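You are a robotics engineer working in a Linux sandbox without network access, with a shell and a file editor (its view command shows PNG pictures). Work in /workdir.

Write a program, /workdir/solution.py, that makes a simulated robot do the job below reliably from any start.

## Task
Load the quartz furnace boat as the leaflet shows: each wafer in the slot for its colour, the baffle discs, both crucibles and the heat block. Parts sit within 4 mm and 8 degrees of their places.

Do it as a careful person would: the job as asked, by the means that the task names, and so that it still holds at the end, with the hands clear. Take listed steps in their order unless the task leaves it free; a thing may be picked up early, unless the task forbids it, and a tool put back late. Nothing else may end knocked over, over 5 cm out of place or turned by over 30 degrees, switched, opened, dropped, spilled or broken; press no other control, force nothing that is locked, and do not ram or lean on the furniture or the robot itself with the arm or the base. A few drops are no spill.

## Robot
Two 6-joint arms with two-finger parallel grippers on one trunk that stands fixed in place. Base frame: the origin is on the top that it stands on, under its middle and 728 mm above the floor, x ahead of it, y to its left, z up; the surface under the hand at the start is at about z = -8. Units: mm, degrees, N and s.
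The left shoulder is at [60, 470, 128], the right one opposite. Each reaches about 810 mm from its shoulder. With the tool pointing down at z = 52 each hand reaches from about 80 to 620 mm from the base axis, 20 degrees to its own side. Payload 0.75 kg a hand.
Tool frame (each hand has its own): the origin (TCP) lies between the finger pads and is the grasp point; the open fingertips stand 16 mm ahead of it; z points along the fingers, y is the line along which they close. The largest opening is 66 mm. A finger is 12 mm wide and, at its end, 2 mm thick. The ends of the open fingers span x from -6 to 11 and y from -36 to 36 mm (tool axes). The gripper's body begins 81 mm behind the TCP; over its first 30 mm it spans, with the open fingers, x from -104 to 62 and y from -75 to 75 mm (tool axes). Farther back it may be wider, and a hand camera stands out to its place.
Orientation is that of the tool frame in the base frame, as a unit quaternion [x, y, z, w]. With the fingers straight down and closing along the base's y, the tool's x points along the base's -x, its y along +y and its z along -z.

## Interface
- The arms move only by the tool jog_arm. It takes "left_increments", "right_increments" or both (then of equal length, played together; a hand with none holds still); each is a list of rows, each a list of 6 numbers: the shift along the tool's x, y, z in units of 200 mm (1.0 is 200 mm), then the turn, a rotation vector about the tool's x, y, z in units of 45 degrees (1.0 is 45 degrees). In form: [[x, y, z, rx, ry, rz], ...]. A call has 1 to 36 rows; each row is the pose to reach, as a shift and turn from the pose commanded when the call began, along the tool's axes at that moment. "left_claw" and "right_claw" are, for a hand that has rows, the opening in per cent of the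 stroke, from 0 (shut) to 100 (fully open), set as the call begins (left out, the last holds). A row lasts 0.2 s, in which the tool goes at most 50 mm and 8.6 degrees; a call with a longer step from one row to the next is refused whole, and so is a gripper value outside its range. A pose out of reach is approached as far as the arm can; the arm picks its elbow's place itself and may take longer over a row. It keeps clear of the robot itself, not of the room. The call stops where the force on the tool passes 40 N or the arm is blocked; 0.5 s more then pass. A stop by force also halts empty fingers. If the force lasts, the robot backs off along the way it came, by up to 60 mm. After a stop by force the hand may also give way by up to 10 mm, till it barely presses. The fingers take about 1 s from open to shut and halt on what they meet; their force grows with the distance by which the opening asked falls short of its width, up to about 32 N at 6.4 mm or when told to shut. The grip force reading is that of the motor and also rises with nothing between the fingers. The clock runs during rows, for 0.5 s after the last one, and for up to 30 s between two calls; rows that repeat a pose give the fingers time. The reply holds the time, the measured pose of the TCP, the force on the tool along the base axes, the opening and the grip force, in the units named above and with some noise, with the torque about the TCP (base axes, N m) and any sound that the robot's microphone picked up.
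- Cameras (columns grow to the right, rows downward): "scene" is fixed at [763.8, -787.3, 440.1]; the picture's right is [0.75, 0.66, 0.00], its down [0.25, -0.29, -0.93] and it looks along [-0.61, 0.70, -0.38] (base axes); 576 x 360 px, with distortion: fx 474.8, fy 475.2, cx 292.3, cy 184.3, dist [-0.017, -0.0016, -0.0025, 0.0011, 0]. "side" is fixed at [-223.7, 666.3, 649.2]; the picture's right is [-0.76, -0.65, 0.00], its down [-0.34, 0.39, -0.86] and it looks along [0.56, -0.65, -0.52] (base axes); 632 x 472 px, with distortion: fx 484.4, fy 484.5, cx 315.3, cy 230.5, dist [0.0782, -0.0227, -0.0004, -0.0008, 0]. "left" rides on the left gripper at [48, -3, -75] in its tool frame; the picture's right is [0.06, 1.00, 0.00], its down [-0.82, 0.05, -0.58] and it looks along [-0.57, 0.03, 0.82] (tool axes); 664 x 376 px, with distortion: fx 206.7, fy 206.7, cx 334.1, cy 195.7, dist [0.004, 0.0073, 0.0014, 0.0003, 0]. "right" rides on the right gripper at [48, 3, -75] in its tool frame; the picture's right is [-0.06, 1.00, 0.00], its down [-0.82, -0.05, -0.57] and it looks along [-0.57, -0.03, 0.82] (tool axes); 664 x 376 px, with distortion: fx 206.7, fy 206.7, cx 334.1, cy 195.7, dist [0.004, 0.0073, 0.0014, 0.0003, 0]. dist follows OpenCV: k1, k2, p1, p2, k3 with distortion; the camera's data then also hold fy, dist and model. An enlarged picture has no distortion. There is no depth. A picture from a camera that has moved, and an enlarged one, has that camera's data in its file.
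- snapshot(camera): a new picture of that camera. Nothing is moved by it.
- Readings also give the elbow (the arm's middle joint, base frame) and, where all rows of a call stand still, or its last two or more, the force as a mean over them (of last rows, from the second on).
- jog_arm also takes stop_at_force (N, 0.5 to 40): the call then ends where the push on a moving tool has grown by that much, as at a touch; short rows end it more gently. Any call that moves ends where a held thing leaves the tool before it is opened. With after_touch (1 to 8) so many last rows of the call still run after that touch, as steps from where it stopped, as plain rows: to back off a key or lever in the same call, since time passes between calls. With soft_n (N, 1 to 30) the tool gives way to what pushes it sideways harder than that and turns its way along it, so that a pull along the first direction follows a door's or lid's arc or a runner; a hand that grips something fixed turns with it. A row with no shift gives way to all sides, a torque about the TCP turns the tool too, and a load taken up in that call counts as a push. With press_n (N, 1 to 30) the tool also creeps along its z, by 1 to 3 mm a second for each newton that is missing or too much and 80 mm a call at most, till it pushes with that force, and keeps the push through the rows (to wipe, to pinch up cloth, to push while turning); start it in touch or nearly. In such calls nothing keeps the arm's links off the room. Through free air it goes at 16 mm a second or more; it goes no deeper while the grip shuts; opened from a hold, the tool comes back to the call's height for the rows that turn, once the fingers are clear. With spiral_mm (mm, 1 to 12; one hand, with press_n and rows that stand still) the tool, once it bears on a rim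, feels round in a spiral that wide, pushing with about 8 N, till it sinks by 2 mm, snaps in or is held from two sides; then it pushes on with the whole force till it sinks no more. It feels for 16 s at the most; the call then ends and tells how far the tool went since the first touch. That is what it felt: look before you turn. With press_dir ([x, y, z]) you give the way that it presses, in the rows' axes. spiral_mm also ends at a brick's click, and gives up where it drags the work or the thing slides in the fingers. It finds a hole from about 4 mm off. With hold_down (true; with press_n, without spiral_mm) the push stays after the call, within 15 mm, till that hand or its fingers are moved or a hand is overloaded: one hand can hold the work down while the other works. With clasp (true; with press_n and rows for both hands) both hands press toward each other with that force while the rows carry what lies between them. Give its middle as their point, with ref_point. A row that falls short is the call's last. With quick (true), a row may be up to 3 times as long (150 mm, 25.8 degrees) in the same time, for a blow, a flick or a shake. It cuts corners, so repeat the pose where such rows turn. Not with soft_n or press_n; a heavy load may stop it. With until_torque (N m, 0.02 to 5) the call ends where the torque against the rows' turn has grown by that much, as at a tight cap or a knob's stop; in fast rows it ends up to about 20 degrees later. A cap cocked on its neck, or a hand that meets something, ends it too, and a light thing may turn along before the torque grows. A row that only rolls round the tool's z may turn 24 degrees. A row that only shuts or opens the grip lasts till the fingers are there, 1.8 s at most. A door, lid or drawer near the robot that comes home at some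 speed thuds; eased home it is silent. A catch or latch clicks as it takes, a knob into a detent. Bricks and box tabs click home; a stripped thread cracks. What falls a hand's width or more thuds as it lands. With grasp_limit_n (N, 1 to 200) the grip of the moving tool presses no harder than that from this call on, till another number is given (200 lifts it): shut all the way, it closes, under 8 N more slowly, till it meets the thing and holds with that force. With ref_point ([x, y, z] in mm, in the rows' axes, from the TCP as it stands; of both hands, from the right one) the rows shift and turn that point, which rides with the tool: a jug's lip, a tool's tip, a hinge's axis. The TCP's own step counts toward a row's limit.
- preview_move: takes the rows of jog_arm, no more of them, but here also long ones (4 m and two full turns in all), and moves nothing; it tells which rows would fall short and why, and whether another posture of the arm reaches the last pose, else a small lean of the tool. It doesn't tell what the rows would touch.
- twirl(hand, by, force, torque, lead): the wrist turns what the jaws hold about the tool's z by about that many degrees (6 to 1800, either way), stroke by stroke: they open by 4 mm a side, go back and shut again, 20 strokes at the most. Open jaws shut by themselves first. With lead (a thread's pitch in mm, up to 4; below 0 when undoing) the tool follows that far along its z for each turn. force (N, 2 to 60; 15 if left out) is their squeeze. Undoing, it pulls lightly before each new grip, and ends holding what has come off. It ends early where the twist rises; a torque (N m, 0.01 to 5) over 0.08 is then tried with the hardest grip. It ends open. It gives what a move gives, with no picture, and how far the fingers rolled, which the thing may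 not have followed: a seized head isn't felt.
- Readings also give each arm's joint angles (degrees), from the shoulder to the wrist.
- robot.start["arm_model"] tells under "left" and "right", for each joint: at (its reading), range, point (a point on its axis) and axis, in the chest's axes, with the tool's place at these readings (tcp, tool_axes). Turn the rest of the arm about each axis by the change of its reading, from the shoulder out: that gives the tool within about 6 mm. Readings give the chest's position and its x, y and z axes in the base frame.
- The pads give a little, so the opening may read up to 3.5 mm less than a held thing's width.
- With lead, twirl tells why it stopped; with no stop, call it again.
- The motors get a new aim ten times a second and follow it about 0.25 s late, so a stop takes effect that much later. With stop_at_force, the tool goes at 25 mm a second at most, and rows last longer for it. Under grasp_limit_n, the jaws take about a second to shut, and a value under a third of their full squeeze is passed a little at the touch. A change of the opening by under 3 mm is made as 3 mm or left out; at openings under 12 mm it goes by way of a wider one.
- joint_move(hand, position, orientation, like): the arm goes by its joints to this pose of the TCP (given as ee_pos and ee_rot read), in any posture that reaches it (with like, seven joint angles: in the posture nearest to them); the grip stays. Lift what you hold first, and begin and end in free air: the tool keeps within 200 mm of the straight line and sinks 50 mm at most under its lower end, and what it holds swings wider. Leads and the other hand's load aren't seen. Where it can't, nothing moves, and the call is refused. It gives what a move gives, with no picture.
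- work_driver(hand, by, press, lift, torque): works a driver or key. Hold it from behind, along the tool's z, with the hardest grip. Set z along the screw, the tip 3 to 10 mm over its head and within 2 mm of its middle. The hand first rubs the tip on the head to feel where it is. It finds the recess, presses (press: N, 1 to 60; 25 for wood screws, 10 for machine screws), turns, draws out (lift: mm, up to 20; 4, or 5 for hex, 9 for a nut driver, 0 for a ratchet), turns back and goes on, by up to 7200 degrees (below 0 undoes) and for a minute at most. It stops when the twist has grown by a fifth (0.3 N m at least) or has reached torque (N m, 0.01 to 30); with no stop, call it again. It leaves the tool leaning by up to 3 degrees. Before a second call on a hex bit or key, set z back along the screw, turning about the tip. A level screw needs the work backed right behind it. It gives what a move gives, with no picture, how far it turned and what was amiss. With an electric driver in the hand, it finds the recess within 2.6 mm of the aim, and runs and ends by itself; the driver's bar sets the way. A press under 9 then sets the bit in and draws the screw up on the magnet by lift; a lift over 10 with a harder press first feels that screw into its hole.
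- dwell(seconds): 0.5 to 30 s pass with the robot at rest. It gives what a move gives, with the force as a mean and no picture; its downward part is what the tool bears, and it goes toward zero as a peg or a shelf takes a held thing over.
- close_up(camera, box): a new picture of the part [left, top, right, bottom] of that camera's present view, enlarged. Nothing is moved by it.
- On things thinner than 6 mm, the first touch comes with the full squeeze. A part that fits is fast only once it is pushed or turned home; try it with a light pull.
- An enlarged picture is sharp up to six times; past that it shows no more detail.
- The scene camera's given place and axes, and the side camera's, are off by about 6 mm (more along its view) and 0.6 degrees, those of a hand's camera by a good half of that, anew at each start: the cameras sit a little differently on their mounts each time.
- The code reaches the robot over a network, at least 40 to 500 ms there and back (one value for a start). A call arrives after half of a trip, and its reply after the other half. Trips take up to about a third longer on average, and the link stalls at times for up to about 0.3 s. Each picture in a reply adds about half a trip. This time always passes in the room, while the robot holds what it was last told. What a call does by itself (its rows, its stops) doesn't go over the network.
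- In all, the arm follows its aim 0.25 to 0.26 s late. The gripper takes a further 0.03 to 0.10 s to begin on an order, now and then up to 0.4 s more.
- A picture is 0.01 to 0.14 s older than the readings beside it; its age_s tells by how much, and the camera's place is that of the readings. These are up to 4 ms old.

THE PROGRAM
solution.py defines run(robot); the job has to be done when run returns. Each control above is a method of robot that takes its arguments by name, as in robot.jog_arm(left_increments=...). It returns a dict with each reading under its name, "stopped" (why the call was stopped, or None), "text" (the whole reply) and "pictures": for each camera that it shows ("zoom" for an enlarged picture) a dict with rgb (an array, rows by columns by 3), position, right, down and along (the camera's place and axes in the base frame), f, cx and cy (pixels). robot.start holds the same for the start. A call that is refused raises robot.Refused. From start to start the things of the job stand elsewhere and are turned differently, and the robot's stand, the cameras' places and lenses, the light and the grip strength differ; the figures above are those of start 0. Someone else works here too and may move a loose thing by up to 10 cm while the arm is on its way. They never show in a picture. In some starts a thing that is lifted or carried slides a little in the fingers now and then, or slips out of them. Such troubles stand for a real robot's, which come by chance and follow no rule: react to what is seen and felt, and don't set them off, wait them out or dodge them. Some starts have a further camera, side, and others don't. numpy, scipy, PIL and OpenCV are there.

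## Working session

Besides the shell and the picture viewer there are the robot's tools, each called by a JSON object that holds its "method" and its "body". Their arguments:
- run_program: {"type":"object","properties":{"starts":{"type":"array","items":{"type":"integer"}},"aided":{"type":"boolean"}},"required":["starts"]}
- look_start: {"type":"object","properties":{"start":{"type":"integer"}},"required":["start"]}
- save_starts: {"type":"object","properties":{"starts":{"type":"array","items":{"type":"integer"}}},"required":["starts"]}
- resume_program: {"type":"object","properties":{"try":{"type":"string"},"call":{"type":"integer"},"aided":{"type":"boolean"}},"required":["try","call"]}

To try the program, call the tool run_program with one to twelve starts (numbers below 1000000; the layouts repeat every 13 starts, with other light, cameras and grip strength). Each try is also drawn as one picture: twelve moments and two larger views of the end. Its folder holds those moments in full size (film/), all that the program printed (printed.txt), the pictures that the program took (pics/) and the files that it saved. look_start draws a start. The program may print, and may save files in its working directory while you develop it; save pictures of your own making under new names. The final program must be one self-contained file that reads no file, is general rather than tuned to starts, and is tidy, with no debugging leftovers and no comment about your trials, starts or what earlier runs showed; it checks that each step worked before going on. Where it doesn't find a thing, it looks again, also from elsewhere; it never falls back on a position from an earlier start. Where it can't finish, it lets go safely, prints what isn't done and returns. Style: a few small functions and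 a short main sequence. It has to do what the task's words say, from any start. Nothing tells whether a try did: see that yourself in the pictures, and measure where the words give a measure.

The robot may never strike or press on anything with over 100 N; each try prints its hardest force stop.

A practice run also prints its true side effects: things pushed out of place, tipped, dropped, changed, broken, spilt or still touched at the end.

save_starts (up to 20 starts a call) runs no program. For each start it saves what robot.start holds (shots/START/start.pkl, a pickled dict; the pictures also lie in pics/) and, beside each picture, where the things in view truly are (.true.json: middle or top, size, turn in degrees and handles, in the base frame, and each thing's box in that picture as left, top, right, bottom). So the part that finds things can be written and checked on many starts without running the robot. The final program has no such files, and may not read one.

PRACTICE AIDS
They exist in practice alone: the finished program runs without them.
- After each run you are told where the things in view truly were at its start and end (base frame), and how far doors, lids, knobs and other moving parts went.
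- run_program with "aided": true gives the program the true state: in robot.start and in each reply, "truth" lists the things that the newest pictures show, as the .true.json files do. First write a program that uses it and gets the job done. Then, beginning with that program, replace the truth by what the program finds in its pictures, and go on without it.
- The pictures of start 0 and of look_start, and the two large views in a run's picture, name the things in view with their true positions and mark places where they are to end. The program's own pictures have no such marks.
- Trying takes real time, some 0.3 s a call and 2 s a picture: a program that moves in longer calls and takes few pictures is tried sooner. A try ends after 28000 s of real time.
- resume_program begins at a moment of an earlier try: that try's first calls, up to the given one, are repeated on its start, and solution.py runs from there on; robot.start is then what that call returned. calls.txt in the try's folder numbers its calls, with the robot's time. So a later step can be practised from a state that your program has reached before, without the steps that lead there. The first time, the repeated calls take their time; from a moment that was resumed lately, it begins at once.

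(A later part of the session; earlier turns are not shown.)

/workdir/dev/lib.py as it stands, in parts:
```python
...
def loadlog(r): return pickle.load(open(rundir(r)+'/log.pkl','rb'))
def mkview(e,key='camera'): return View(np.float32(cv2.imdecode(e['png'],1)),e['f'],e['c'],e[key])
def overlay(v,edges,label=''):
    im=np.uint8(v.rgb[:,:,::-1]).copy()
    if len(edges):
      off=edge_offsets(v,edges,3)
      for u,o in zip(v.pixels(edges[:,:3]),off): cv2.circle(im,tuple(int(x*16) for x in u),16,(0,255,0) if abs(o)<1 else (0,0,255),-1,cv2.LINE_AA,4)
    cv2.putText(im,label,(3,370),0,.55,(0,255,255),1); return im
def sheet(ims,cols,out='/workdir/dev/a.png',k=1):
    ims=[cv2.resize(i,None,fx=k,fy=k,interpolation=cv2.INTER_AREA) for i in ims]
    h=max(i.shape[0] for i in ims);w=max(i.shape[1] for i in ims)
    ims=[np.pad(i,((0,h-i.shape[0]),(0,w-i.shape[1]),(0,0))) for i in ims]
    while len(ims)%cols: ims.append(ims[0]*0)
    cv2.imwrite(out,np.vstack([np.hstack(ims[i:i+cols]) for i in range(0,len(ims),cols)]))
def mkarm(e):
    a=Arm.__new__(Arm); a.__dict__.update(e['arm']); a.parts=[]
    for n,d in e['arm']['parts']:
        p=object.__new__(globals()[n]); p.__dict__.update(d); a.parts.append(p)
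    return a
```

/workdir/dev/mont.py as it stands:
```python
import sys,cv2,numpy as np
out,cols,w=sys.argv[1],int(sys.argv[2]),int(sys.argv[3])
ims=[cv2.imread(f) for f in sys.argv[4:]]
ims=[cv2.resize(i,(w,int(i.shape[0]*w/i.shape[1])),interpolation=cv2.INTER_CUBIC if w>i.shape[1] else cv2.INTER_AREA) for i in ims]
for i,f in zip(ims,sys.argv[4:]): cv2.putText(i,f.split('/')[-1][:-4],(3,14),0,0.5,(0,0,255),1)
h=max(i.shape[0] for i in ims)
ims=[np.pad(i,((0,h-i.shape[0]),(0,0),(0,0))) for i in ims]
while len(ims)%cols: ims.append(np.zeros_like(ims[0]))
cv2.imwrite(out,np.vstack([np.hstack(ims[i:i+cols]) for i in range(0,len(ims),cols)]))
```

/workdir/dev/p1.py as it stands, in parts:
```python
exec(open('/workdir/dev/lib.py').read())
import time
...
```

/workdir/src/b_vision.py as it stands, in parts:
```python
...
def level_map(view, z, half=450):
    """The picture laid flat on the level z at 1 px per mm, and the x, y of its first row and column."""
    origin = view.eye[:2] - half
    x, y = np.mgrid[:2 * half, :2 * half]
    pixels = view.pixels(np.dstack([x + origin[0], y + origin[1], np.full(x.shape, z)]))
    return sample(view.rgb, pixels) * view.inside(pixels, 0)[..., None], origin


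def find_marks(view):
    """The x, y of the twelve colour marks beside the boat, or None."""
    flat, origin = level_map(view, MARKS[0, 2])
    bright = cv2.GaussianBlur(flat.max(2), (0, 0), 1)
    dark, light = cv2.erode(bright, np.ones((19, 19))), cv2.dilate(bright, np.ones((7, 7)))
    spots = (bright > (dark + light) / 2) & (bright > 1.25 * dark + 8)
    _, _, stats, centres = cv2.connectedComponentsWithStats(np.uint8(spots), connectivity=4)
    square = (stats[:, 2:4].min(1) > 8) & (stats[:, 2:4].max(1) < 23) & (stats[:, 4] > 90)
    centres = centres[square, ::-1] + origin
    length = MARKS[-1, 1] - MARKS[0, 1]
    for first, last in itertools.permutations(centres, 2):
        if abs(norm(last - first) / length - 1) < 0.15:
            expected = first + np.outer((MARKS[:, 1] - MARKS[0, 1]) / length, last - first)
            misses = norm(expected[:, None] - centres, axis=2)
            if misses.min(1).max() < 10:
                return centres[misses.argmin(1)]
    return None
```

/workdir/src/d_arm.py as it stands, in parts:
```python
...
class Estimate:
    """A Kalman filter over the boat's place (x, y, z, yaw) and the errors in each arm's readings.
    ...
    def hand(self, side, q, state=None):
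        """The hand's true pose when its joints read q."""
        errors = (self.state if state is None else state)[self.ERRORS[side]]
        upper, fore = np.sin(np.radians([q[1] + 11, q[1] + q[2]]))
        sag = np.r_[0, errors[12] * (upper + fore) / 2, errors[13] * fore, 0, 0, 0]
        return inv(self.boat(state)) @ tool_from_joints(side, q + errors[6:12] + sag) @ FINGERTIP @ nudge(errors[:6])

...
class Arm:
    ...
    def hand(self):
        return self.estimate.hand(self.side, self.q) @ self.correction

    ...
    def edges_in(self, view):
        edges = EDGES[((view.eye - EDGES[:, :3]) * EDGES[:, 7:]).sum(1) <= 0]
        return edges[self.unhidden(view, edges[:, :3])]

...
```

{"method": "run_program", "body": {"starts": [0,1,2,3,4,5,7,8,10,12], "aided": true}}

```text
start 0: the program ran to its end; ended at 118 s after 50 calls; force stops 0; side effects: none; picture: runs/011_start0/film.png
truly, at the start (base frame, mm): coated wafer middle [220.0, 155.0, 27.0], turned 2.0 degrees; dummy wafer middle [250.0, 156.0, 27.0], turned 2.0 degrees; baffle disc middle [280.0, 158.0, 27.0], turned 2.0 degrees; coated wafer middle [310.0, 159.0, 27.0], turned 2.0 degrees; coated wafer middle [340.0, 160.0, 27.0], turned 2.0 degrees; coated wafer middle [245.0, -454.0, 27.0], turned 2.0 degrees; coated wafer middle [274.0, -453.0, 27.0], turned 2.0 degrees; baffle disc middle [304.0, -452.0, 27.0], turned 2.0 degrees; coated wafer middle [334.0, -451.0, 27.0], turned 2.0 degrees; dummy wafer middle [364.0, -450.0, 27.0], turned 2.0 degrees; sulfur crucible middle [426.0, -138.0, 3.0], turned 95.0 degrees; oxide crucible middle [85.0, 117.0, 3.0], turned -79.0 degrees; heat block middle [214.0, -302.0, 15.0], turned 83.0 degrees; gun chimney middle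 [249.0, 567.0, 87.0], turned -88.0 degrees; ground shield middle [249.0, 567.0, 47.0], turned -88.0 degrees; eroded target middle [246.0, 396.0, 20.0], turned -88.0 degrees
truly, at the end (base frame, mm): coated wafer middle [220.0, 155.0, 27.0], turned 2.0 degrees; dummy wafer middle [250.0, 156.0, 27.0], turned 2.0 degrees; baffle disc middle [280.0, 158.0, 27.0], turned 2.0 degrees; coated wafer middle [310.0, 159.0, 27.0], turned 2.0 degrees; coated wafer middle [340.0, 160.0, 27.0], turned 2.0 degrees; coated wafer middle [245.0, -454.0, 27.0], turned 2.0 degrees; coated wafer middle [274.0, -453.0, 27.0], turned 2.0 degrees; baffle disc middle [304.0, -452.0, 27.0], turned 2.0 degrees; coated wafer middle [334.0, -451.0, 27.0], turned 2.0 degrees; dummy wafer middle [364.0, -450.0, 27.0], turned 2.0 degrees; sulfur crucible middle [426.0, -138.0, 3.0], turned 95.0 degrees; oxide crucible middle [85.0, 117.0, 3.0], turned -79.0 degrees; heat block middle [214.0, -302.0, 15.0], turned 83.0 degrees; quartz boat middle [307.0, -147.0, 15.0], turned -88.0 degrees; gun chimney middle [249.0, 567.0, 87.0], turned -88.0 degrees; ground shield middle [249.0, 567.0, 47.0], turned -88.0 degrees

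start 1: the program ran to its end; ended at 71 s after 40 calls; force stops 0; side effects: none; picture: runs/011_start1/film.png
truly, at the start (base frame, mm): coated wafer middle [216.0, 108.0, 25.0], turned 0.0 degrees; dummy wafer middle [246.0, 108.0, 25.0], turned 0.0 degrees; baffle disc middle [276.0, 108.0, 25.0], turned 0.0 degrees; coated wafer middle [306.0, 108.0, 25.0], turned 0.0 degrees; coated wafer middle [336.0, 108.0, 25.0], turned 0.0 degrees; coated wafer middle [216.0, -502.0, 25.0], turned 0.0 degrees; coated wafer middle [246.0, -502.0, 25.0], turned 0.0 degrees; baffle disc middle [276.0, -502.0, 25.0], turned 0.0 degrees; coated wafer middle [306.0, -502.0, 25.0], turned 0.0 degrees; dummy wafer middle [336.0, -502.0, 25.0], turned 0.0 degrees; sulfur crucible middle [359.0, -197.0, 1.0], turned 2.0 degrees; oxide crucible middle [138.0, 17.0, 1.0], turned 45.0 degrees; heat block middle [490.0, -379.0, 14.0], turned -29.0 degrees; quartz boat middle [291.0, -197.0, 13.0], turned -90.0 degrees; furnace boat leaflet middle [575.0, -80.0, 123.0], turned -91.0 degrees; eroded target middle [251.0, 348.0, 18.0], turned -90.0 degrees
truly, at the end (base frame, mm): coated wafer middle [216.0, 108.0, 25.0], turned 0.0 degrees; dummy wafer middle [246.0, 108.0, 25.0], turned 0.0 degrees; baffle disc middle [276.0, 108.0, 25.0], turned 0.0 degrees; coated wafer middle [306.0, 108.0, 25.0], turned 0.0 degrees; coated wafer middle [336.0, 108.0, 25.0], turned 0.0 degrees; coated wafer middle [216.0, -502.0, 25.0], turned 0.0 degrees; coated wafer middle [246.0, -502.0, 25.0], turned 0.0 degrees; baffle disc middle [276.0, -502.0, 25.0], turned 0.0 degrees; coated wafer middle [306.0, -502.0, 25.0], turned 0.0 degrees; dummy wafer middle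 [336.0, -502.0, 25.0], turned 0.0 degrees; sulfur crucible middle [359.0, -197.0, 1.0], turned 2.0 degrees; oxide crucible middle [138.0, 17.0, 1.0], turned 45.0 degrees; heat block middle [539.0, -335.0, 14.0], turned 127.0 degrees; quartz boat middle [291.0, -197.0, 13.0], turned -90.0 degrees; eroded target middle [251.0, 348.0, 18.0], turned -90.0 degrees; magnetron leaflet middle [630.0, 518.0, 123.0], turned -90.0 degrees

start 2: the program ran to its end; ended at 7 s after 7 calls; force stops 0; side effects: none; picture: runs/011_start2/film.png
truly, at the start (base frame, mm): coated wafer middle [196.0, 229.0, 33.0], turned 0.0 degrees; dummy wafer middle [226.0, 229.0, 33.0], turned 0.0 degrees; baffle disc middle [256.0, 229.0, 33.0], turned 0.0 degrees; coated wafer middle [286.0, 229.0, 33.0], turned 0.0 degrees; coated wafer middle [316.0, 229.0, 33.0], turned 0.0 degrees; coated wafer middle [196.0, -381.0, 33.0], turned 0.0 degrees; coated wafer middle [226.0, -381.0, 33.0], turned 0.0 degrees; baffle disc middle [256.0, -381.0, 33.0], turned 0.0 degrees; coated wafer middle [286.0, -381.0, 33.0], turned 0.0 degrees; dummy wafer middle [316.0, -381.0, 33.0], turned 0.0 degrees; sulfur crucible middle [410.0, 138.0, 9.0], turned -54.0 degrees; oxide crucible middle [63.0, -82.0, 9.0], turned 90.0 degrees; heat block middle [156.0, -54.0, 22.0], turned 78.0 degrees; quartz boat middle [271.0, -76.0, 21.0], turned -90.0 degrees; furnace boat leaflet middle [538.0, -179.0, 131.0], turned -75.0 degrees
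truly, at the end (base frame, mm): coated wafer middle [196.0, 229.0, 33.0], turned 0.0 degrees; dummy wafer middle [226.0, 229.0, 33.0], turned 0.0 degrees; baffle disc middle [256.0, 229.0, 33.0], turned 0.0 degrees; coated wafer middle [286.0, 229.0, 33.0], turned 0.0 degrees; coated wafer middle [316.0, 229.0, 33.0], turned 0.0 degrees; coated wafer middle [196.0, -381.0, 33.0], turned 0.0 degrees; coated wafer middle [226.0, -381.0, 33.0], turned 0.0 degrees; baffle disc middle [256.0, -381.0, 33.0], turned 0.0 degrees; coated wafer middle [286.0, -381.0, 33.0], turned 0.0 degrees; dummy wafer middle [316.0, -381.0, 33.0], turned 0.0 degrees; sulfur crucible middle [410.0, 138.0, 9.0], turned -54.0 degrees; oxide crucible middle [63.0, -82.0, 9.0], turned 90.0 degrees; heat block middle [156.0, -54.0, 22.0], turned 78.0 degrees; quartz boat middle [271.0, -76.0, 21.0], turned -90.0 degrees; eroded target middle [230.0, 469.0, 26.0], turned -90.0 degrees; gun chimney middle [240.0, 639.0, 93.0], turned -90.0 degrees
, line 729, in run
    try: _run(Spy(robot))
         ~~~~^^^^^^^^^^^^
  File "solution.py", line 663, in run
    R.calibrate(); keep('boat', R.find_boat(True), R)
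                   ~~~~^^^^^^^^^^^^^^^^^^^^^^^^^^^^^^
  File "solution.py", line 718, in keep
    LOG.append(dict(kind=tag, call=NOW[0], png=cv2.imencode('.png', np.uint8(view.rgb))[1], f=view.focal, c=view.centre, camera=view.camera, fit=0, edges=np.zeros((0, 10)), boat=arm.estimate.boat(),
                                                                             ^^^^^^^^
AttributeError: 'NoneType' object has no attribute 'rgb'

start 3: the program ran to its end; ended at 103 s after 49 calls; force stops 0; side effects: none; picture: runs/011_start3/film.png
truly, at the start (base frame, mm): coated wafer middle [233.0, 187.0, 29.0], turned -1.0 degrees; dummy wafer middle [263.0, 186.0, 29.0], turned -1.0 degrees; baffle disc middle [293.0, 186.0, 29.0], turned -1.0 degrees; coated wafer middle [323.0, 186.0, 29.0], turned -1.0 degrees; coated wafer middle [353.0, 185.0, 29.0], turned -1.0 degrees; coated wafer middle [226.0, -423.0, 29.0], turned -1.0 degrees; coated wafer middle [256.0, -424.0, 29.0], turned -1.0 degrees; baffle disc middle [286.0, -424.0, 29.0], turned -1.0 degrees; coated wafer middle [316.0, -424.0, 29.0], turned -1.0 degrees; dummy wafer middle [346.0, -425.0, 29.0], turned -1.0 degrees; sulfur crucible middle [410.0, 236.0, 5.0], turned 162.0 degrees; oxide crucible middle [206.0, -241.0, 5.0], turned 45.0 degrees; heat block middle [156.0, -154.0, 18.0], turned -32.0 degrees; quartz boat middle [304.0, -119.0, 17.0], turned -91.0 degrees; furnace boat leaflet middle [585.0, -191.0, 127.0], turned -93.0 degrees
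truly, at the end (base frame, mm): coated wafer middle [233.0, 187.0, 29.0], turned -1.0 degrees; dummy wafer middle [263.0, 186.0, 29.0], turned -1.0 degrees; baffle disc middle [293.0, 186.0, 29.0], turned -1.0 degrees; coated wafer middle [323.0, 186.0, 29.0], turned -1.0 degrees; coated wafer middle [353.0, 185.0, 29.0], turned -1.0 degrees; coated wafer middle [226.0, -423.0, 29.0], turned -1.0 degrees; coated wafer middle [256.0, -424.0, 29.0], turned -1.0 degrees; baffle disc middle [286.0, -424.0, 29.0], turned -1.0 degrees; coated wafer middle [316.0, -424.0, 29.0], turned -1.0 degrees; dummy wafer middle [346.0, -425.0, 29.0], turned -1.0 degrees; sulfur crucible middle [410.0, 236.0, 5.0], turned 162.0 degrees; oxide crucible middle [206.0, -241.0, 5.0], turned 45.0 degrees; heat block middle [156.0, -154.0, 18.0], turned -32.0 degrees; quartz boat middle [304.0, -119.0, 17.0], turned -91.0 degrees; gun chimney middle [282.0, 596.0, 89.0], turned -91.0 degrees; eroded target middle [270.0, 426.0, 22.0], turned -91.0 degrees

start 4: the program ran to its end; ended at 6 s after 7 calls; force stops 0; side effects: none; picture: runs/011_start4/film.png
truly, at the start (base frame, mm): coated wafer middle [201.0, 220.0, 29.0], turned 7.0 degrees; dummy wafer middle [231.0, 223.0, 29.0], turned 7.0 degrees; baffle disc middle [260.0, 227.0, 29.0], turned 7.0 degrees; coated wafer middle [290.0, 231.0, 29.0], turned 7.0 degrees; coated wafer middle [320.0, 235.0, 29.0], turned 7.0 degrees; coated wafer middle [278.0, -386.0, 29.0], turned 7.0 degrees; coated wafer middle [308.0, -382.0, 29.0], turned 7.0 degrees; baffle disc middle [337.0, -378.0, 29.0], turned 7.0 degrees; coated wafer middle [367.0, -374.0, 29.0], turned 7.0 degrees; dummy wafer middle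 [397.0, -370.0, 29.0], turned 7.0 degrees; sulfur crucible middle [412.0, 190.0, 5.0], turned 117.0 degrees; oxide crucible middle [444.0, 49.0, 5.0], turned -86.0 degrees; heat block middle [477.0, -164.0, 18.0], turned 0.0 degrees; quartz boat middle [314.0, -74.0, 17.0], turned -83.0 degrees; furnace boat leaflet middle [659.0, -127.0, 127.0], turned -79.0 degrees
truly, at the end (base frame, mm): coated wafer middle [201.0, 220.0, 29.0], turned 7.0 degrees; dummy wafer middle [231.0, 223.0, 29.0], turned 7.0 degrees; baffle disc middle [260.0, 227.0, 29.0], turned 7.0 degrees; coated wafer middle [290.0, 231.0, 29.0], turned 7.0 degrees; coated wafer middle [320.0, 235.0, 29.0], turned 7.0 degrees; coated wafer middle [278.0, -386.0, 29.0], turned 7.0 degrees; coated wafer middle [308.0, -382.0, 29.0], turned 7.0 degrees; baffle disc middle [337.0, -378.0, 29.0], turned 7.0 degrees; coated wafer middle [367.0, -374.0, 29.0], turned 7.0 degrees; dummy wafer middle [397.0, -370.0, 29.0], turned 7.0 degrees; sulfur crucible middle [412.0, 190.0, 5.0], turned 117.0 degrees; oxide crucible middle [444.0, 49.0, 5.0], turned -86.0 degrees; heat block middle [477.0, -164.0, 18.0], turned 0.0 degrees; quartz boat middle [314.0, -74.0, 17.0], turned -83.0 degrees; eroded target middle [205.0, 462.0, 22.0], turned -83.0 degrees; gun chimney middle [193.0, 632.0, 89.0], turned -83.0 degrees
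, line 729, in run
    try: _run(Spy(robot))
         ~~~~^^^^^^^^^^^^
  File "solution.py", line 663, in run
    R.calibrate(); keep('boat', R.find_boat(True), R)
                   ~~~~^^^^^^^^^^^^^^^^^^^^^^^^^^^^^^
  File "solution.py", line 718, in keep
    LOG.append(dict(kind=tag, call=NOW[0], png=cv2.imencode('.png', np.uint8(view.rgb))[1], f=view.focal, c=view.centre, camera=view.camera, fit=0, edges=np.zeros((0, 10)), boat=arm.estimate.boat(),
                                                                             ^^^^^^^^
AttributeError: 'NoneType' object has no attribute 'rgb'

start 5: the program ran to its end; ended at 98 s after 50 calls; force stops 0; side effects: none; picture: runs/011_start5/film.png
truly, at the start (base frame, mm): coated wafer middle [232.0, 174.0, 29.0], turned 1.0 degrees; dummy wafer middle [262.0, 174.0, 29.0], turned 1.0 degrees; baffle disc middle [292.0, 175.0, 29.0], turned 1.0 degrees; coated wafer middle [322.0, 175.0, 29.0], turned 1.0 degrees; coated wafer middle [352.0, 176.0, 29.0], turned 1.0 degrees; coated wafer middle [242.0, -436.0, 29.0], turned 1.0 degrees; coated wafer middle [272.0, -436.0, 29.0], turned 1.0 degrees; baffle disc middle [302.0, -435.0, 29.0], turned 1.0 degrees; coated wafer middle [332.0, -435.0, 29.0], turned 1.0 degrees; dummy wafer middle [362.0, -434.0, 29.0], turned 1.0 degrees; sulfur crucible middle [383.0, -148.0, 5.0], turned -15.0 degrees; oxide crucible middle [368.0, 291.0, 5.0], turned 16.0 degrees; heat block middle [572.0, -351.0, 17.0], turned 53.0 degrees; gun chimney middle [271.0, 584.0, 89.0], turned -89.0 degrees; ground shield middle [271.0, 584.0, 49.0], turned -89.0 degrees; eroded target middle [263.0, 414.0, 22.0], turned -89.0 degrees
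truly, at the end (base frame, mm): coated wafer middle [232.0, 174.0, 29.0], turned 1.0 degrees; dummy wafer middle [262.0, 174.0, 29.0], turned 1.0 degrees; baffle disc middle [292.0, 175.0, 29.0], turned 1.0 degrees; coated wafer middle [322.0, 175.0, 29.0], turned 1.0 degrees; coated wafer middle [352.0, 176.0, 29.0], turned 1.0 degrees; coated wafer middle [242.0, -436.0, 29.0], turned 1.0 degrees; coated wafer middle [272.0, -436.0, 29.0], turned 1.0 degrees; baffle disc middle [302.0, -435.0, 29.0], turned 1.0 degrees; coated wafer middle [332.0, -435.0, 29.0], turned 1.0 degrees; dummy wafer middle [362.0, -434.0, 29.0], turned 1.0 degrees; sulfur crucible middle [383.0, -148.0, 5.0], turned -15.0 degrees; oxide crucible middle [368.0, 291.0, 5.0], turned 16.0 degrees; heat block middle [572.0, -351.0, 17.0], turned 53.0 degrees; quartz boat middle [312.0, -130.0, 17.0], turned -89.0 degrees; gun chimney middle [271.0, 584.0, 89.0], turned -89.0 degrees; ground shield middle [271.0, 584.0, 49.0], turned -89.0 degrees

start 7: the program ran to its end; ended at 68 s after 41 calls; force stops 0; side effects: none; picture: runs/011_start7/film.png
truly, at the start (base frame, mm): coated wafer middle [245.0, 166.0, 35.0], turned -3.0 degrees; dummy wafer middle [275.0, 165.0, 35.0], turned -3.0 degrees; baffle disc middle [305.0, 163.0, 35.0], turned -3.0 degrees; coated wafer middle [335.0, 162.0, 35.0], turned -3.0 degrees; coated wafer middle [365.0, 160.0, 35.0], turned -3.0 degrees; coated wafer middle [213.0, -443.0, 35.0], turned -3.0 degrees; coated wafer middle [243.0, -444.0, 35.0], turned -3.0 degrees; baffle disc middle [273.0, -446.0, 35.0], turned -3.0 degrees; coated wafer middle [303.0, -447.0, 35.0], turned -3.0 degrees; dummy wafer middle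 [333.0, -449.0, 35.0], turned -3.0 degrees; sulfur crucible middle [435.0, -236.0, 11.0], turned 118.0 degrees; oxide crucible middle [126.0, -223.0, 11.0], turned 83.0 degrees; heat block middle [363.0, -269.0, 23.0], turned -39.0 degrees; gun chimney middle [312.0, 574.0, 95.0], turned -93.0 degrees; ground shield middle [312.0, 574.0, 55.0], turned -93.0 degrees; eroded target middle [293.0, 404.0, 28.0], turned -93.0 degrees
truly, at the end (base frame, mm): coated wafer middle [245.0, 166.0, 35.0], turned -3.0 degrees; dummy wafer middle [275.0, 165.0, 35.0], turned -3.0 degrees; baffle disc middle [305.0, 163.0, 35.0], turned -3.0 degrees; coated wafer middle [335.0, 162.0, 35.0], turned -3.0 degrees; coated wafer middle [365.0, 160.0, 35.0], turned -3.0 degrees; coated wafer middle [213.0, -443.0, 35.0], turned -3.0 degrees; coated wafer middle [243.0, -444.0, 35.0], turned -3.0 degrees; baffle disc middle [273.0, -446.0, 35.0], turned -3.0 degrees; coated wafer middle [303.0, -447.0, 35.0], turned -3.0 degrees; dummy wafer middle [333.0, -449.0, 35.0], turned -3.0 degrees; sulfur crucible middle [435.0, -236.0, 11.0], turned 118.0 degrees; oxide crucible middle [126.0, -223.0, 11.0], turned 83.0 degrees; heat block middle [363.0, -269.0, 23.0], turned -39.0 degrees; quartz boat middle [304.0, -142.0, 23.0], turned -93.0 degrees; gun chimney middle [312.0, 574.0, 95.0], turned -93.0 degrees; ground shield middle [312.0, 574.0, 55.0], turned -93.0 degrees

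start 8: the program ran to its end; ended at 66 s after 41 calls; force stops 0; side effects: none; picture: runs/011_start8/film.png
truly, at the start (base frame, mm): coated wafer middle [238.0, 156.0, 31.0], turned -3.0 degrees; dummy wafer middle [268.0, 155.0, 31.0], turned -3.0 degrees; baffle disc middle [298.0, 153.0, 31.0], turned -3.0 degrees; coated wafer middle [328.0, 152.0, 31.0], turned -3.0 degrees; coated wafer middle [358.0, 151.0, 31.0], turned -3.0 degrees; coated wafer middle [210.0, -453.0, 31.0], turned -3.0 degrees; coated wafer middle [240.0, -455.0, 31.0], turned -3.0 degrees; baffle disc middle [270.0, -456.0, 31.0], turned -3.0 degrees; coated wafer middle [300.0, -457.0, 31.0], turned -3.0 degrees; dummy wafer middle [330.0, -459.0, 31.0], turned -3.0 degrees; sulfur crucible middle [374.0, -185.0, 7.0], turned -125.0 degrees; oxide crucible middle [209.0, -239.0, 7.0], turned -93.0 degrees; heat block middle [445.0, -542.0, 19.0], turned -102.0 degrees; gun chimney middle [301.0, 564.0, 91.0], turned -93.0 degrees; ground shield middle [301.0, 564.0, 51.0], turned -93.0 degrees; eroded target middle [284.0, 394.0, 24.0], turned -93.0 degrees
truly, at the end (base frame, mm): coated wafer middle [238.0, 156.0, 31.0], turned -3.0 degrees; dummy wafer middle [268.0, 155.0, 31.0], turned -3.0 degrees; baffle disc middle [298.0, 153.0, 31.0], turned -3.0 degrees; coated wafer middle [328.0, 152.0, 31.0], turned -3.0 degrees; coated wafer middle [358.0, 151.0, 31.0], turned -3.0 degrees; coated wafer middle [210.0, -453.0, 31.0], turned -3.0 degrees; coated wafer middle [240.0, -455.0, 31.0], turned -3.0 degrees; baffle disc middle [270.0, -456.0, 31.0], turned -3.0 degrees; coated wafer middle [300.0, -457.0, 31.0], turned -3.0 degrees; dummy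 wafer middle [330.0, -459.0, 31.0], turned -3.0 degrees; sulfur crucible middle [374.0, -185.0, 7.0], turned -125.0 degrees; oxide crucible middle [209.0, -239.0, 7.0], turned -93.0 degrees; heat block middle [445.0, -542.0, 19.0], turned -102.0 degrees; quartz boat middle [299.0, -152.0, 19.0], turned -93.0 degrees; gun chimney middle [301.0, 564.0, 91.0], turned -93.0 degrees; ground shield middle [301.0, 564.0, 51.0], turned -93.0 degrees

start 10: the program ran to its end; ended at 107 s after 51 calls; force stops 0; side effects: none; picture: runs/011_start10/film.png
truly, at the start (base frame, mm): coated wafer middle [219.0, 115.0, 26.0], turned 3.0 degrees; dummy wafer middle [249.0, 117.0, 26.0], turned 3.0 degrees; baffle disc middle [279.0, 119.0, 26.0], turned 3.0 degrees; coated wafer middle [309.0, 120.0, 26.0], turned 3.0 degrees; coated wafer middle [339.0, 122.0, 26.0], turned 3.0 degrees; coated wafer middle [252.0, -494.0, 26.0], turned 3.0 degrees; coated wafer middle [282.0, -492.0, 26.0], turned 3.0 degrees; baffle disc middle [312.0, -491.0, 26.0], turned 3.0 degrees; coated wafer middle [342.0, -489.0, 26.0], turned 3.0 degrees; dummy wafer middle [372.0, -487.0, 26.0], turned 3.0 degrees; sulfur crucible middle [154.0, 61.0, 2.0], turned 41.0 degrees; oxide crucible middle [441.0, 201.0, 2.0], turned 41.0 degrees; heat block middle [466.0, -194.0, 14.0], turned -66.0 degrees; gun chimney middle [242.0, 527.0, 86.0], turned -87.0 degrees; ground shield middle [242.0, 527.0, 46.0], turned -87.0 degrees; magnetron leaflet middle [611.0, 547.0, 124.0], turned -87.0 degrees
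truly, at the end (base frame, mm): coated wafer middle [219.0, 115.0, 26.0], turned 3.0 degrees; dummy wafer middle [249.0, 117.0, 26.0], turned 3.0 degrees; baffle disc middle [279.0, 119.0, 26.0], turned 3.0 degrees; coated wafer middle [309.0, 120.0, 26.0], turned 3.0 degrees; coated wafer middle [339.0, 122.0, 26.0], turned 3.0 degrees; coated wafer middle [252.0, -494.0, 26.0], turned 3.0 degrees; coated wafer middle [282.0, -492.0, 26.0], turned 3.0 degrees; baffle disc middle [312.0, -491.0, 26.0], turned 3.0 degrees; coated wafer middle [342.0, -489.0, 26.0], turned 3.0 degrees; dummy wafer middle [372.0, -487.0, 26.0], turned 3.0 degrees; sulfur crucible middle [154.0, 61.0, 2.0], turned 41.0 degrees; oxide crucible middle [441.0, 201.0, 2.0], turned 41.0 degrees; heat block middle [466.0, -194.0, 14.0], turned -66.0 degrees; quartz boat middle [310.0, -185.0, 14.0], turned -87.0 degrees; gun chimney middle [242.0, 527.0, 86.0], turned -87.0 degrees; ground shield middle [242.0, 527.0, 46.0], turned -87.0 degrees

start 12: the program ran to its end; ended at 77 s after 40 calls; force stops 0; side effects: none; picture: runs/011_start12/film.png
truly, at the start (base frame, mm): coated wafer middle [254.0, 187.0, 28.0], turned 1.0 degrees; dummy wafer middle [284.0, 187.0, 28.0], turned 1.0 degrees; baffle disc middle [314.0, 188.0, 28.0], turned 1.0 degrees; coated wafer middle [344.0, 188.0, 28.0], turned 1.0 degrees; coated wafer middle [374.0, 189.0, 28.0], turned 1.0 degrees; coated wafer middle [266.0, -423.0, 28.0], turned 1.0 degrees; coated wafer middle [296.0, -423.0, 28.0], turned 1.0 degrees; baffle disc middle [326.0, -422.0, 28.0], turned 1.0 degrees; coated wafer middle [356.0, -421.0, 28.0], turned 1.0 degrees; dummy wafer middle [386.0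, -421.0, 28.0], turned 1.0 degrees; sulfur crucible middle [447.0, 23.0, 4.0], turned 35.0 degrees; oxide crucible middle [212.0, -172.0, 4.0], turned 53.0 degrees; heat block middle [499.0, -417.0, 16.0], turned 72.0 degrees; gun chimney middle [291.0, 598.0, 88.0], turned -89.0 degrees; ground shield middle [291.0, 598.0, 48.0], turned -89.0 degrees; eroded target middle [285.0, 427.0, 21.0], turned -89.0 degrees
truly, at the end (base frame, mm): coated wafer middle [254.0, 187.0, 28.0], turned 1.0 degrees; dummy wafer middle [284.0, 187.0, 28.0], turned 1.0 degrees; baffle disc middle [314.0, 188.0, 28.0], turned 1.0 degrees; coated wafer middle [344.0, 188.0, 28.0], turned 1.0 degrees; coated wafer middle [374.0, 189.0, 28.0], turned 1.0 degrees; coated wafer middle [266.0, -423.0, 28.0], turned 1.0 degrees; coated wafer middle [296.0, -423.0, 28.0], turned 1.0 degrees; baffle disc middle [326.0, -422.0, 28.0], turned 1.0 degrees; coated wafer middle [356.0, -421.0, 28.0], turned 1.0 degrees; dummy wafer middle [386.0, -421.0, 28.0], turned 1.0 degrees; sulfur crucible middle [447.0, 23.0, 4.0], turned 35.0 degrees; oxide crucible middle [212.0, -172.0, 4.0], turned 53.0 degrees; heat block middle [499.0, -417.0, 16.0], turned 72.0 degrees; quartz boat middle [335.0, -117.0, 16.0], turned -89.0 degrees; gun chimney middle [291.0, 598.0, 88.0], turned -89.0 degrees; eroded target middle [285.0, 427.0, 21.0], turned -89.0 degrees
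```

```bash
cd /workdir; cut -c1-200 runs/011_start0/dev.txt | grep -v "^.*match#[01] "; for s in 2 4; do cut -c1-200 runs/011_start$s/dev.txt | head -4; done; grep -h REPLY runs/011*/dev.txt | cut -c1-200 | sort | uniq -c | head; python3 dev/mont.py dev/a.png 2 664 $(ls runs/011_start2/pics/*zoom.png | tail -1) $(ls runs/011_start4/pics/*zoom.png | tail -1)
```

```text
[7 8s] match#2 fit 0.93 n 1000 innov [ 5.28 -0.08 -0.75 -0.01 -1.96  0.04] maha 1.2 hand [-17.62  -3.29 170.16] cpu 0.1
[7 8s] layout 0
[8 12s] survey [-0.55  0.75  0.65 -0.17 -0.16 -0.08] lag [-0.09  0.2   0.94 -0.22 -0.56 -0.29] q [ 60.   7.  76.  13. 103.  62.]
[9 12s] match#4 fit 0.87 n 766 innov [-0.27  1.77  0.06 -0.03  0.08  0.17] maha 0.7 hand [-99.63  27.85 251.21] cpu 0.2
[12 17s] survey [ 0.53  1.6  -1.33 -0.28 -0.2  -0.07] lag [0.3  0.3  0.56 0.16 0.11 0.31] q [ 51.  17.  60.   2. 103.  52.]
[13 17s] match#8 fit 0.91 n 1079 innov [ 0.01  1.28 -0.16 -0.05 -0.01 -0.07] maha 0.5 hand [ 19.72  22.7  256.53] cpu 0.2
[16 21s] survey [ 2.11  0.43  3.71  0.38  0.61 -0.17] lag [ 0.12  2.31 -0.03  0.38  0.42 -0.26] q [ 51.  16.  64. -13.  88.  51.]
[17 21s] match#12 fit 0.00 n 25 innov [-0.  0. -0. -0. -0. -0.] maha 0.0 hand [ 90.62  17.91 251.76] cpu 0.0
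[18 21s] oxide crucible left 18.891955110767057 (0, -5) (0, -5)
[22 37s] match#14 fit 0.97 n 172 innov [-1.19  3.69 -0.74 -0.18  0.08  0.2 ] maha 1.2 hand  cpu 0.1
[24 39s] match#15 fit 1.00 n 173 innov [ 0.09 -0.02  0.02 -0.01 -0.02 -0.01] maha 0.6 hand  cpu 0.0
[25 39s] match#16 fit 0.95 n 891 innov [-3.85 -0.12  0.14 -0.02  1.27  0.01] maha 1.1 hand [-14.84 152.44 171.66] cpu 0.1
[27 48s] hover [ 0.57 -0.46 -1.   -0.06 -0.31  0.07] lag [-0.02 -0.1   0.14  0.11  0.   -0.3 ] q [-87.   9. 103.  -0.  71. -11.]
[29 50s] hover [ 1.5   0.21  0.67  0.03  0.34 -0.09] lag [-0.08  0.02  0.03  0.07  0.4  -0.33] q [-87.  13. 108.  -0.  63. -11.]
[32 64s] seat [ 0.46 -0.39 -1.38 -0.07  0.18 -0.  ] lag [-0.04  0.5  -0.22  0.01  0.26 -0.1 ] q [ -64.   42.   56.   -1.   75. -159.]
[33 64s] match#20 fit 0.96 n 157 innov [ 0.45 -3.32 -0.15  0.27 -0.32 -0.11] maha 0.9 hand [  3.33 109.73  56.79] cpu 0.1
[33 64s] sulfur crucible right 6.862332596680421 (0, 0) (0, 0)
[37 83s] hover [ 1.14 -0.83 -0.95  0.08  0.04  0.02] lag [-0.25  0.37 -0.16  0.07  0.29  0.04] q [ 41.  30.  71.   2.  80. -53.]
[39 86s] hover [ 0.69 -0.05 -2.43  0.12  0.07 -0.07] lag [-0.32  0.2  -0.11  0.13  0.43 -0.25] q [ 41.  32.  76.   2.  73. -53.]
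[41 92s] seat [ 1.99 -1.01 -1.52  0.26  0.2  -0.07] lag [-0.18  0.23  0.24  0.07  0.25 -0.29] q [ 63.  43.  56.   2.  82. -29.]
[42 92s] match#24 fit 0.93 n 128 innov [ 2.9  -0.2   0.89  0.16  0.79 -0.04] maha 1.2 hand [  1.36 161.13  55.45] cpu 0.1
[42 92s] heat block right 4.0 (0, 10) (0, 0)
[44 102s] hover [-0.12 -0.21 -0.47  0.02  0.39 -0.22] lag [ 0.37 -0.23 -0.02 -0.37  0.03  0.31] q [  37.  -14.  128.   10.   74. -138.]
[46 104s] hover [ 0.15  0.11 -0.45  0.15  0.28 -0.28] lag [-0.18 -0.22  0.04 -0.26  0.02 -0.  ] q [  38.  -11.  134.   11.   64. -139.]
[49 117s] seat [ 0.74 -1.49 -0.9  -0.09 -0.14  0.01] lag [-0.08 -0.33  0.2   0.12  0.17 -0.41] q [ 28.  -5. 124.   2.  61.  27.]
[50 117s] match#28 fit 0.95 n 306 innov [-1.46 -0.52 -1.08 -0.2  -0.4   0.22] maha 1.4 hand [   1.4  -178.32   76.48] cpu 0.2
[4 5s] match#0 fit 1.00 n 156 innov [-4.5  -0.3   5.6  -0.2  -0.38  0.14] maha 2.1 hand  cpu 0.2
[6 6s] match#1 fit 1.00 n 167 innov [-0.11 -0.03  0.04 -0.02  0.04  0.01] maha 0.6 hand  cpu 0.0
[7 6s] Traceback (most recent call last):
  File "solution.py", line 729, in run
[4 4s] match#0 fit 0.99 n 173 innov [ 1.77  1.81 -0.52 -0.06 -0.41  0.09] maha 1.3 hand  cpu 0.1
[6 6s] match#1 fit 0.94 n 174 innov [ 0.03  0.04 -0.    0.04 -0.02  0.  ] maha 0.4 hand  cpu 0.1
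[7 6s] match#2 fit 0.22 n 903 innov [ 2.41 -0.03  3.2  -0.22 -0.69 -0.29] maha 2.8 hand [-45.12 -58.97 212.74] cpu 0.1
[7 6s] Traceback (most recent call last):
```

View /workdir/dev/a.png

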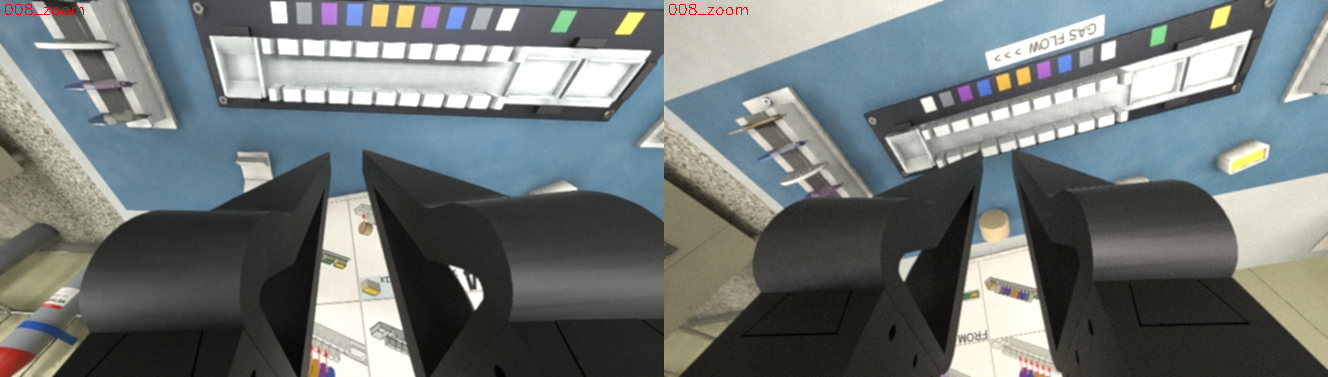

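```bash
cd /workdir && cat > /tmp/d.py <<'EOF'
exec(open('/workdir/dev/lib.py').read())
import json
L=loadlog('011_start4'); e=L[2]; a=mkarm(e); est=a.estimate=Estimate()
v=mkview(e); v.camera=est.hand('right',a.q)@a.mount
m=find_marks(v); print(m, norm(m[-1]-m[0]))
g=mkview(e,'guess'); sheet([overlay(g,a.edges_in(g)), np.uint8(level_map(v,8)[0][350:726,150:814,::-1])],2)
EOF
python3 /tmp/d.py
```

```text
[[ 288.27 -207.89]
 [ 284.06 -186.43]
 [ 279.89 -164.94]
 [ 275.69 -143.69]
 [ 271.35 -122.49]
 [ 267.15 -101.48]
 [ 267.15 -101.48]
 [ 263.04  -80.46]
 [ 258.7   -59.55]
 [ 254.8   -38.74]
 [ 245.71    6.25]
 [ 234.81   57.84]] 271.0524777456557
```

View /workdir/dev/a.png

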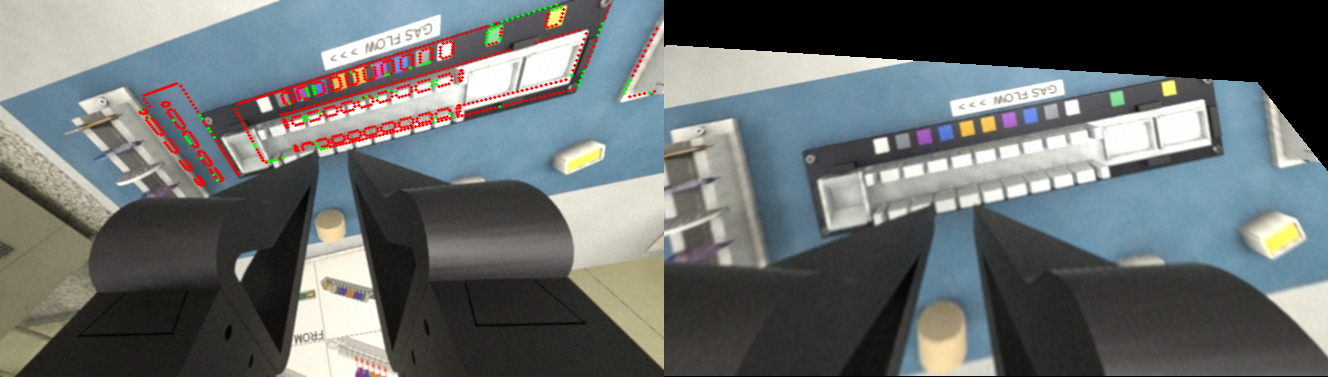

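```bash
cd /workdir && python3 - <<'EOF'
s=open('src/b_vision.py').read()
s=s.replace('''            if misses.min(1).max() < 10:
                return centres[misses.argmin(1)]
''','''            pairs = linear_sum_assignment(misses ** 2)
            if misses[pairs].max() < 14:
                return centres[pairs[1]]
''')
open('src/b_vision.py','w').write(s)
EOF
cat > /tmp/d.py <<'EOF'
exec(open('/workdir/dev/lib.py').read())
ims=[]
for s in (0,5,10):
    L=loadlog('011_start%d'%s); ims+=[np.uint8(mkview(e).rgb[:250,:,::-1]) for e in L if e['kind']=='survey']
sheet(ims,3,k=.9)
ims=[]
for s in (0,5,7,10):
    L=loadlog('011_start%d'%s); ims+=[np.uint8(mkview(e).rgb[:,150:514,::-1]) for e in L if e['kind'] in('hover','near')]
sheet(ims,6,'/workdir/dev/b.png',k=.7)
EOF
python3 /tmp/d.py
```

```text
(no output)
```

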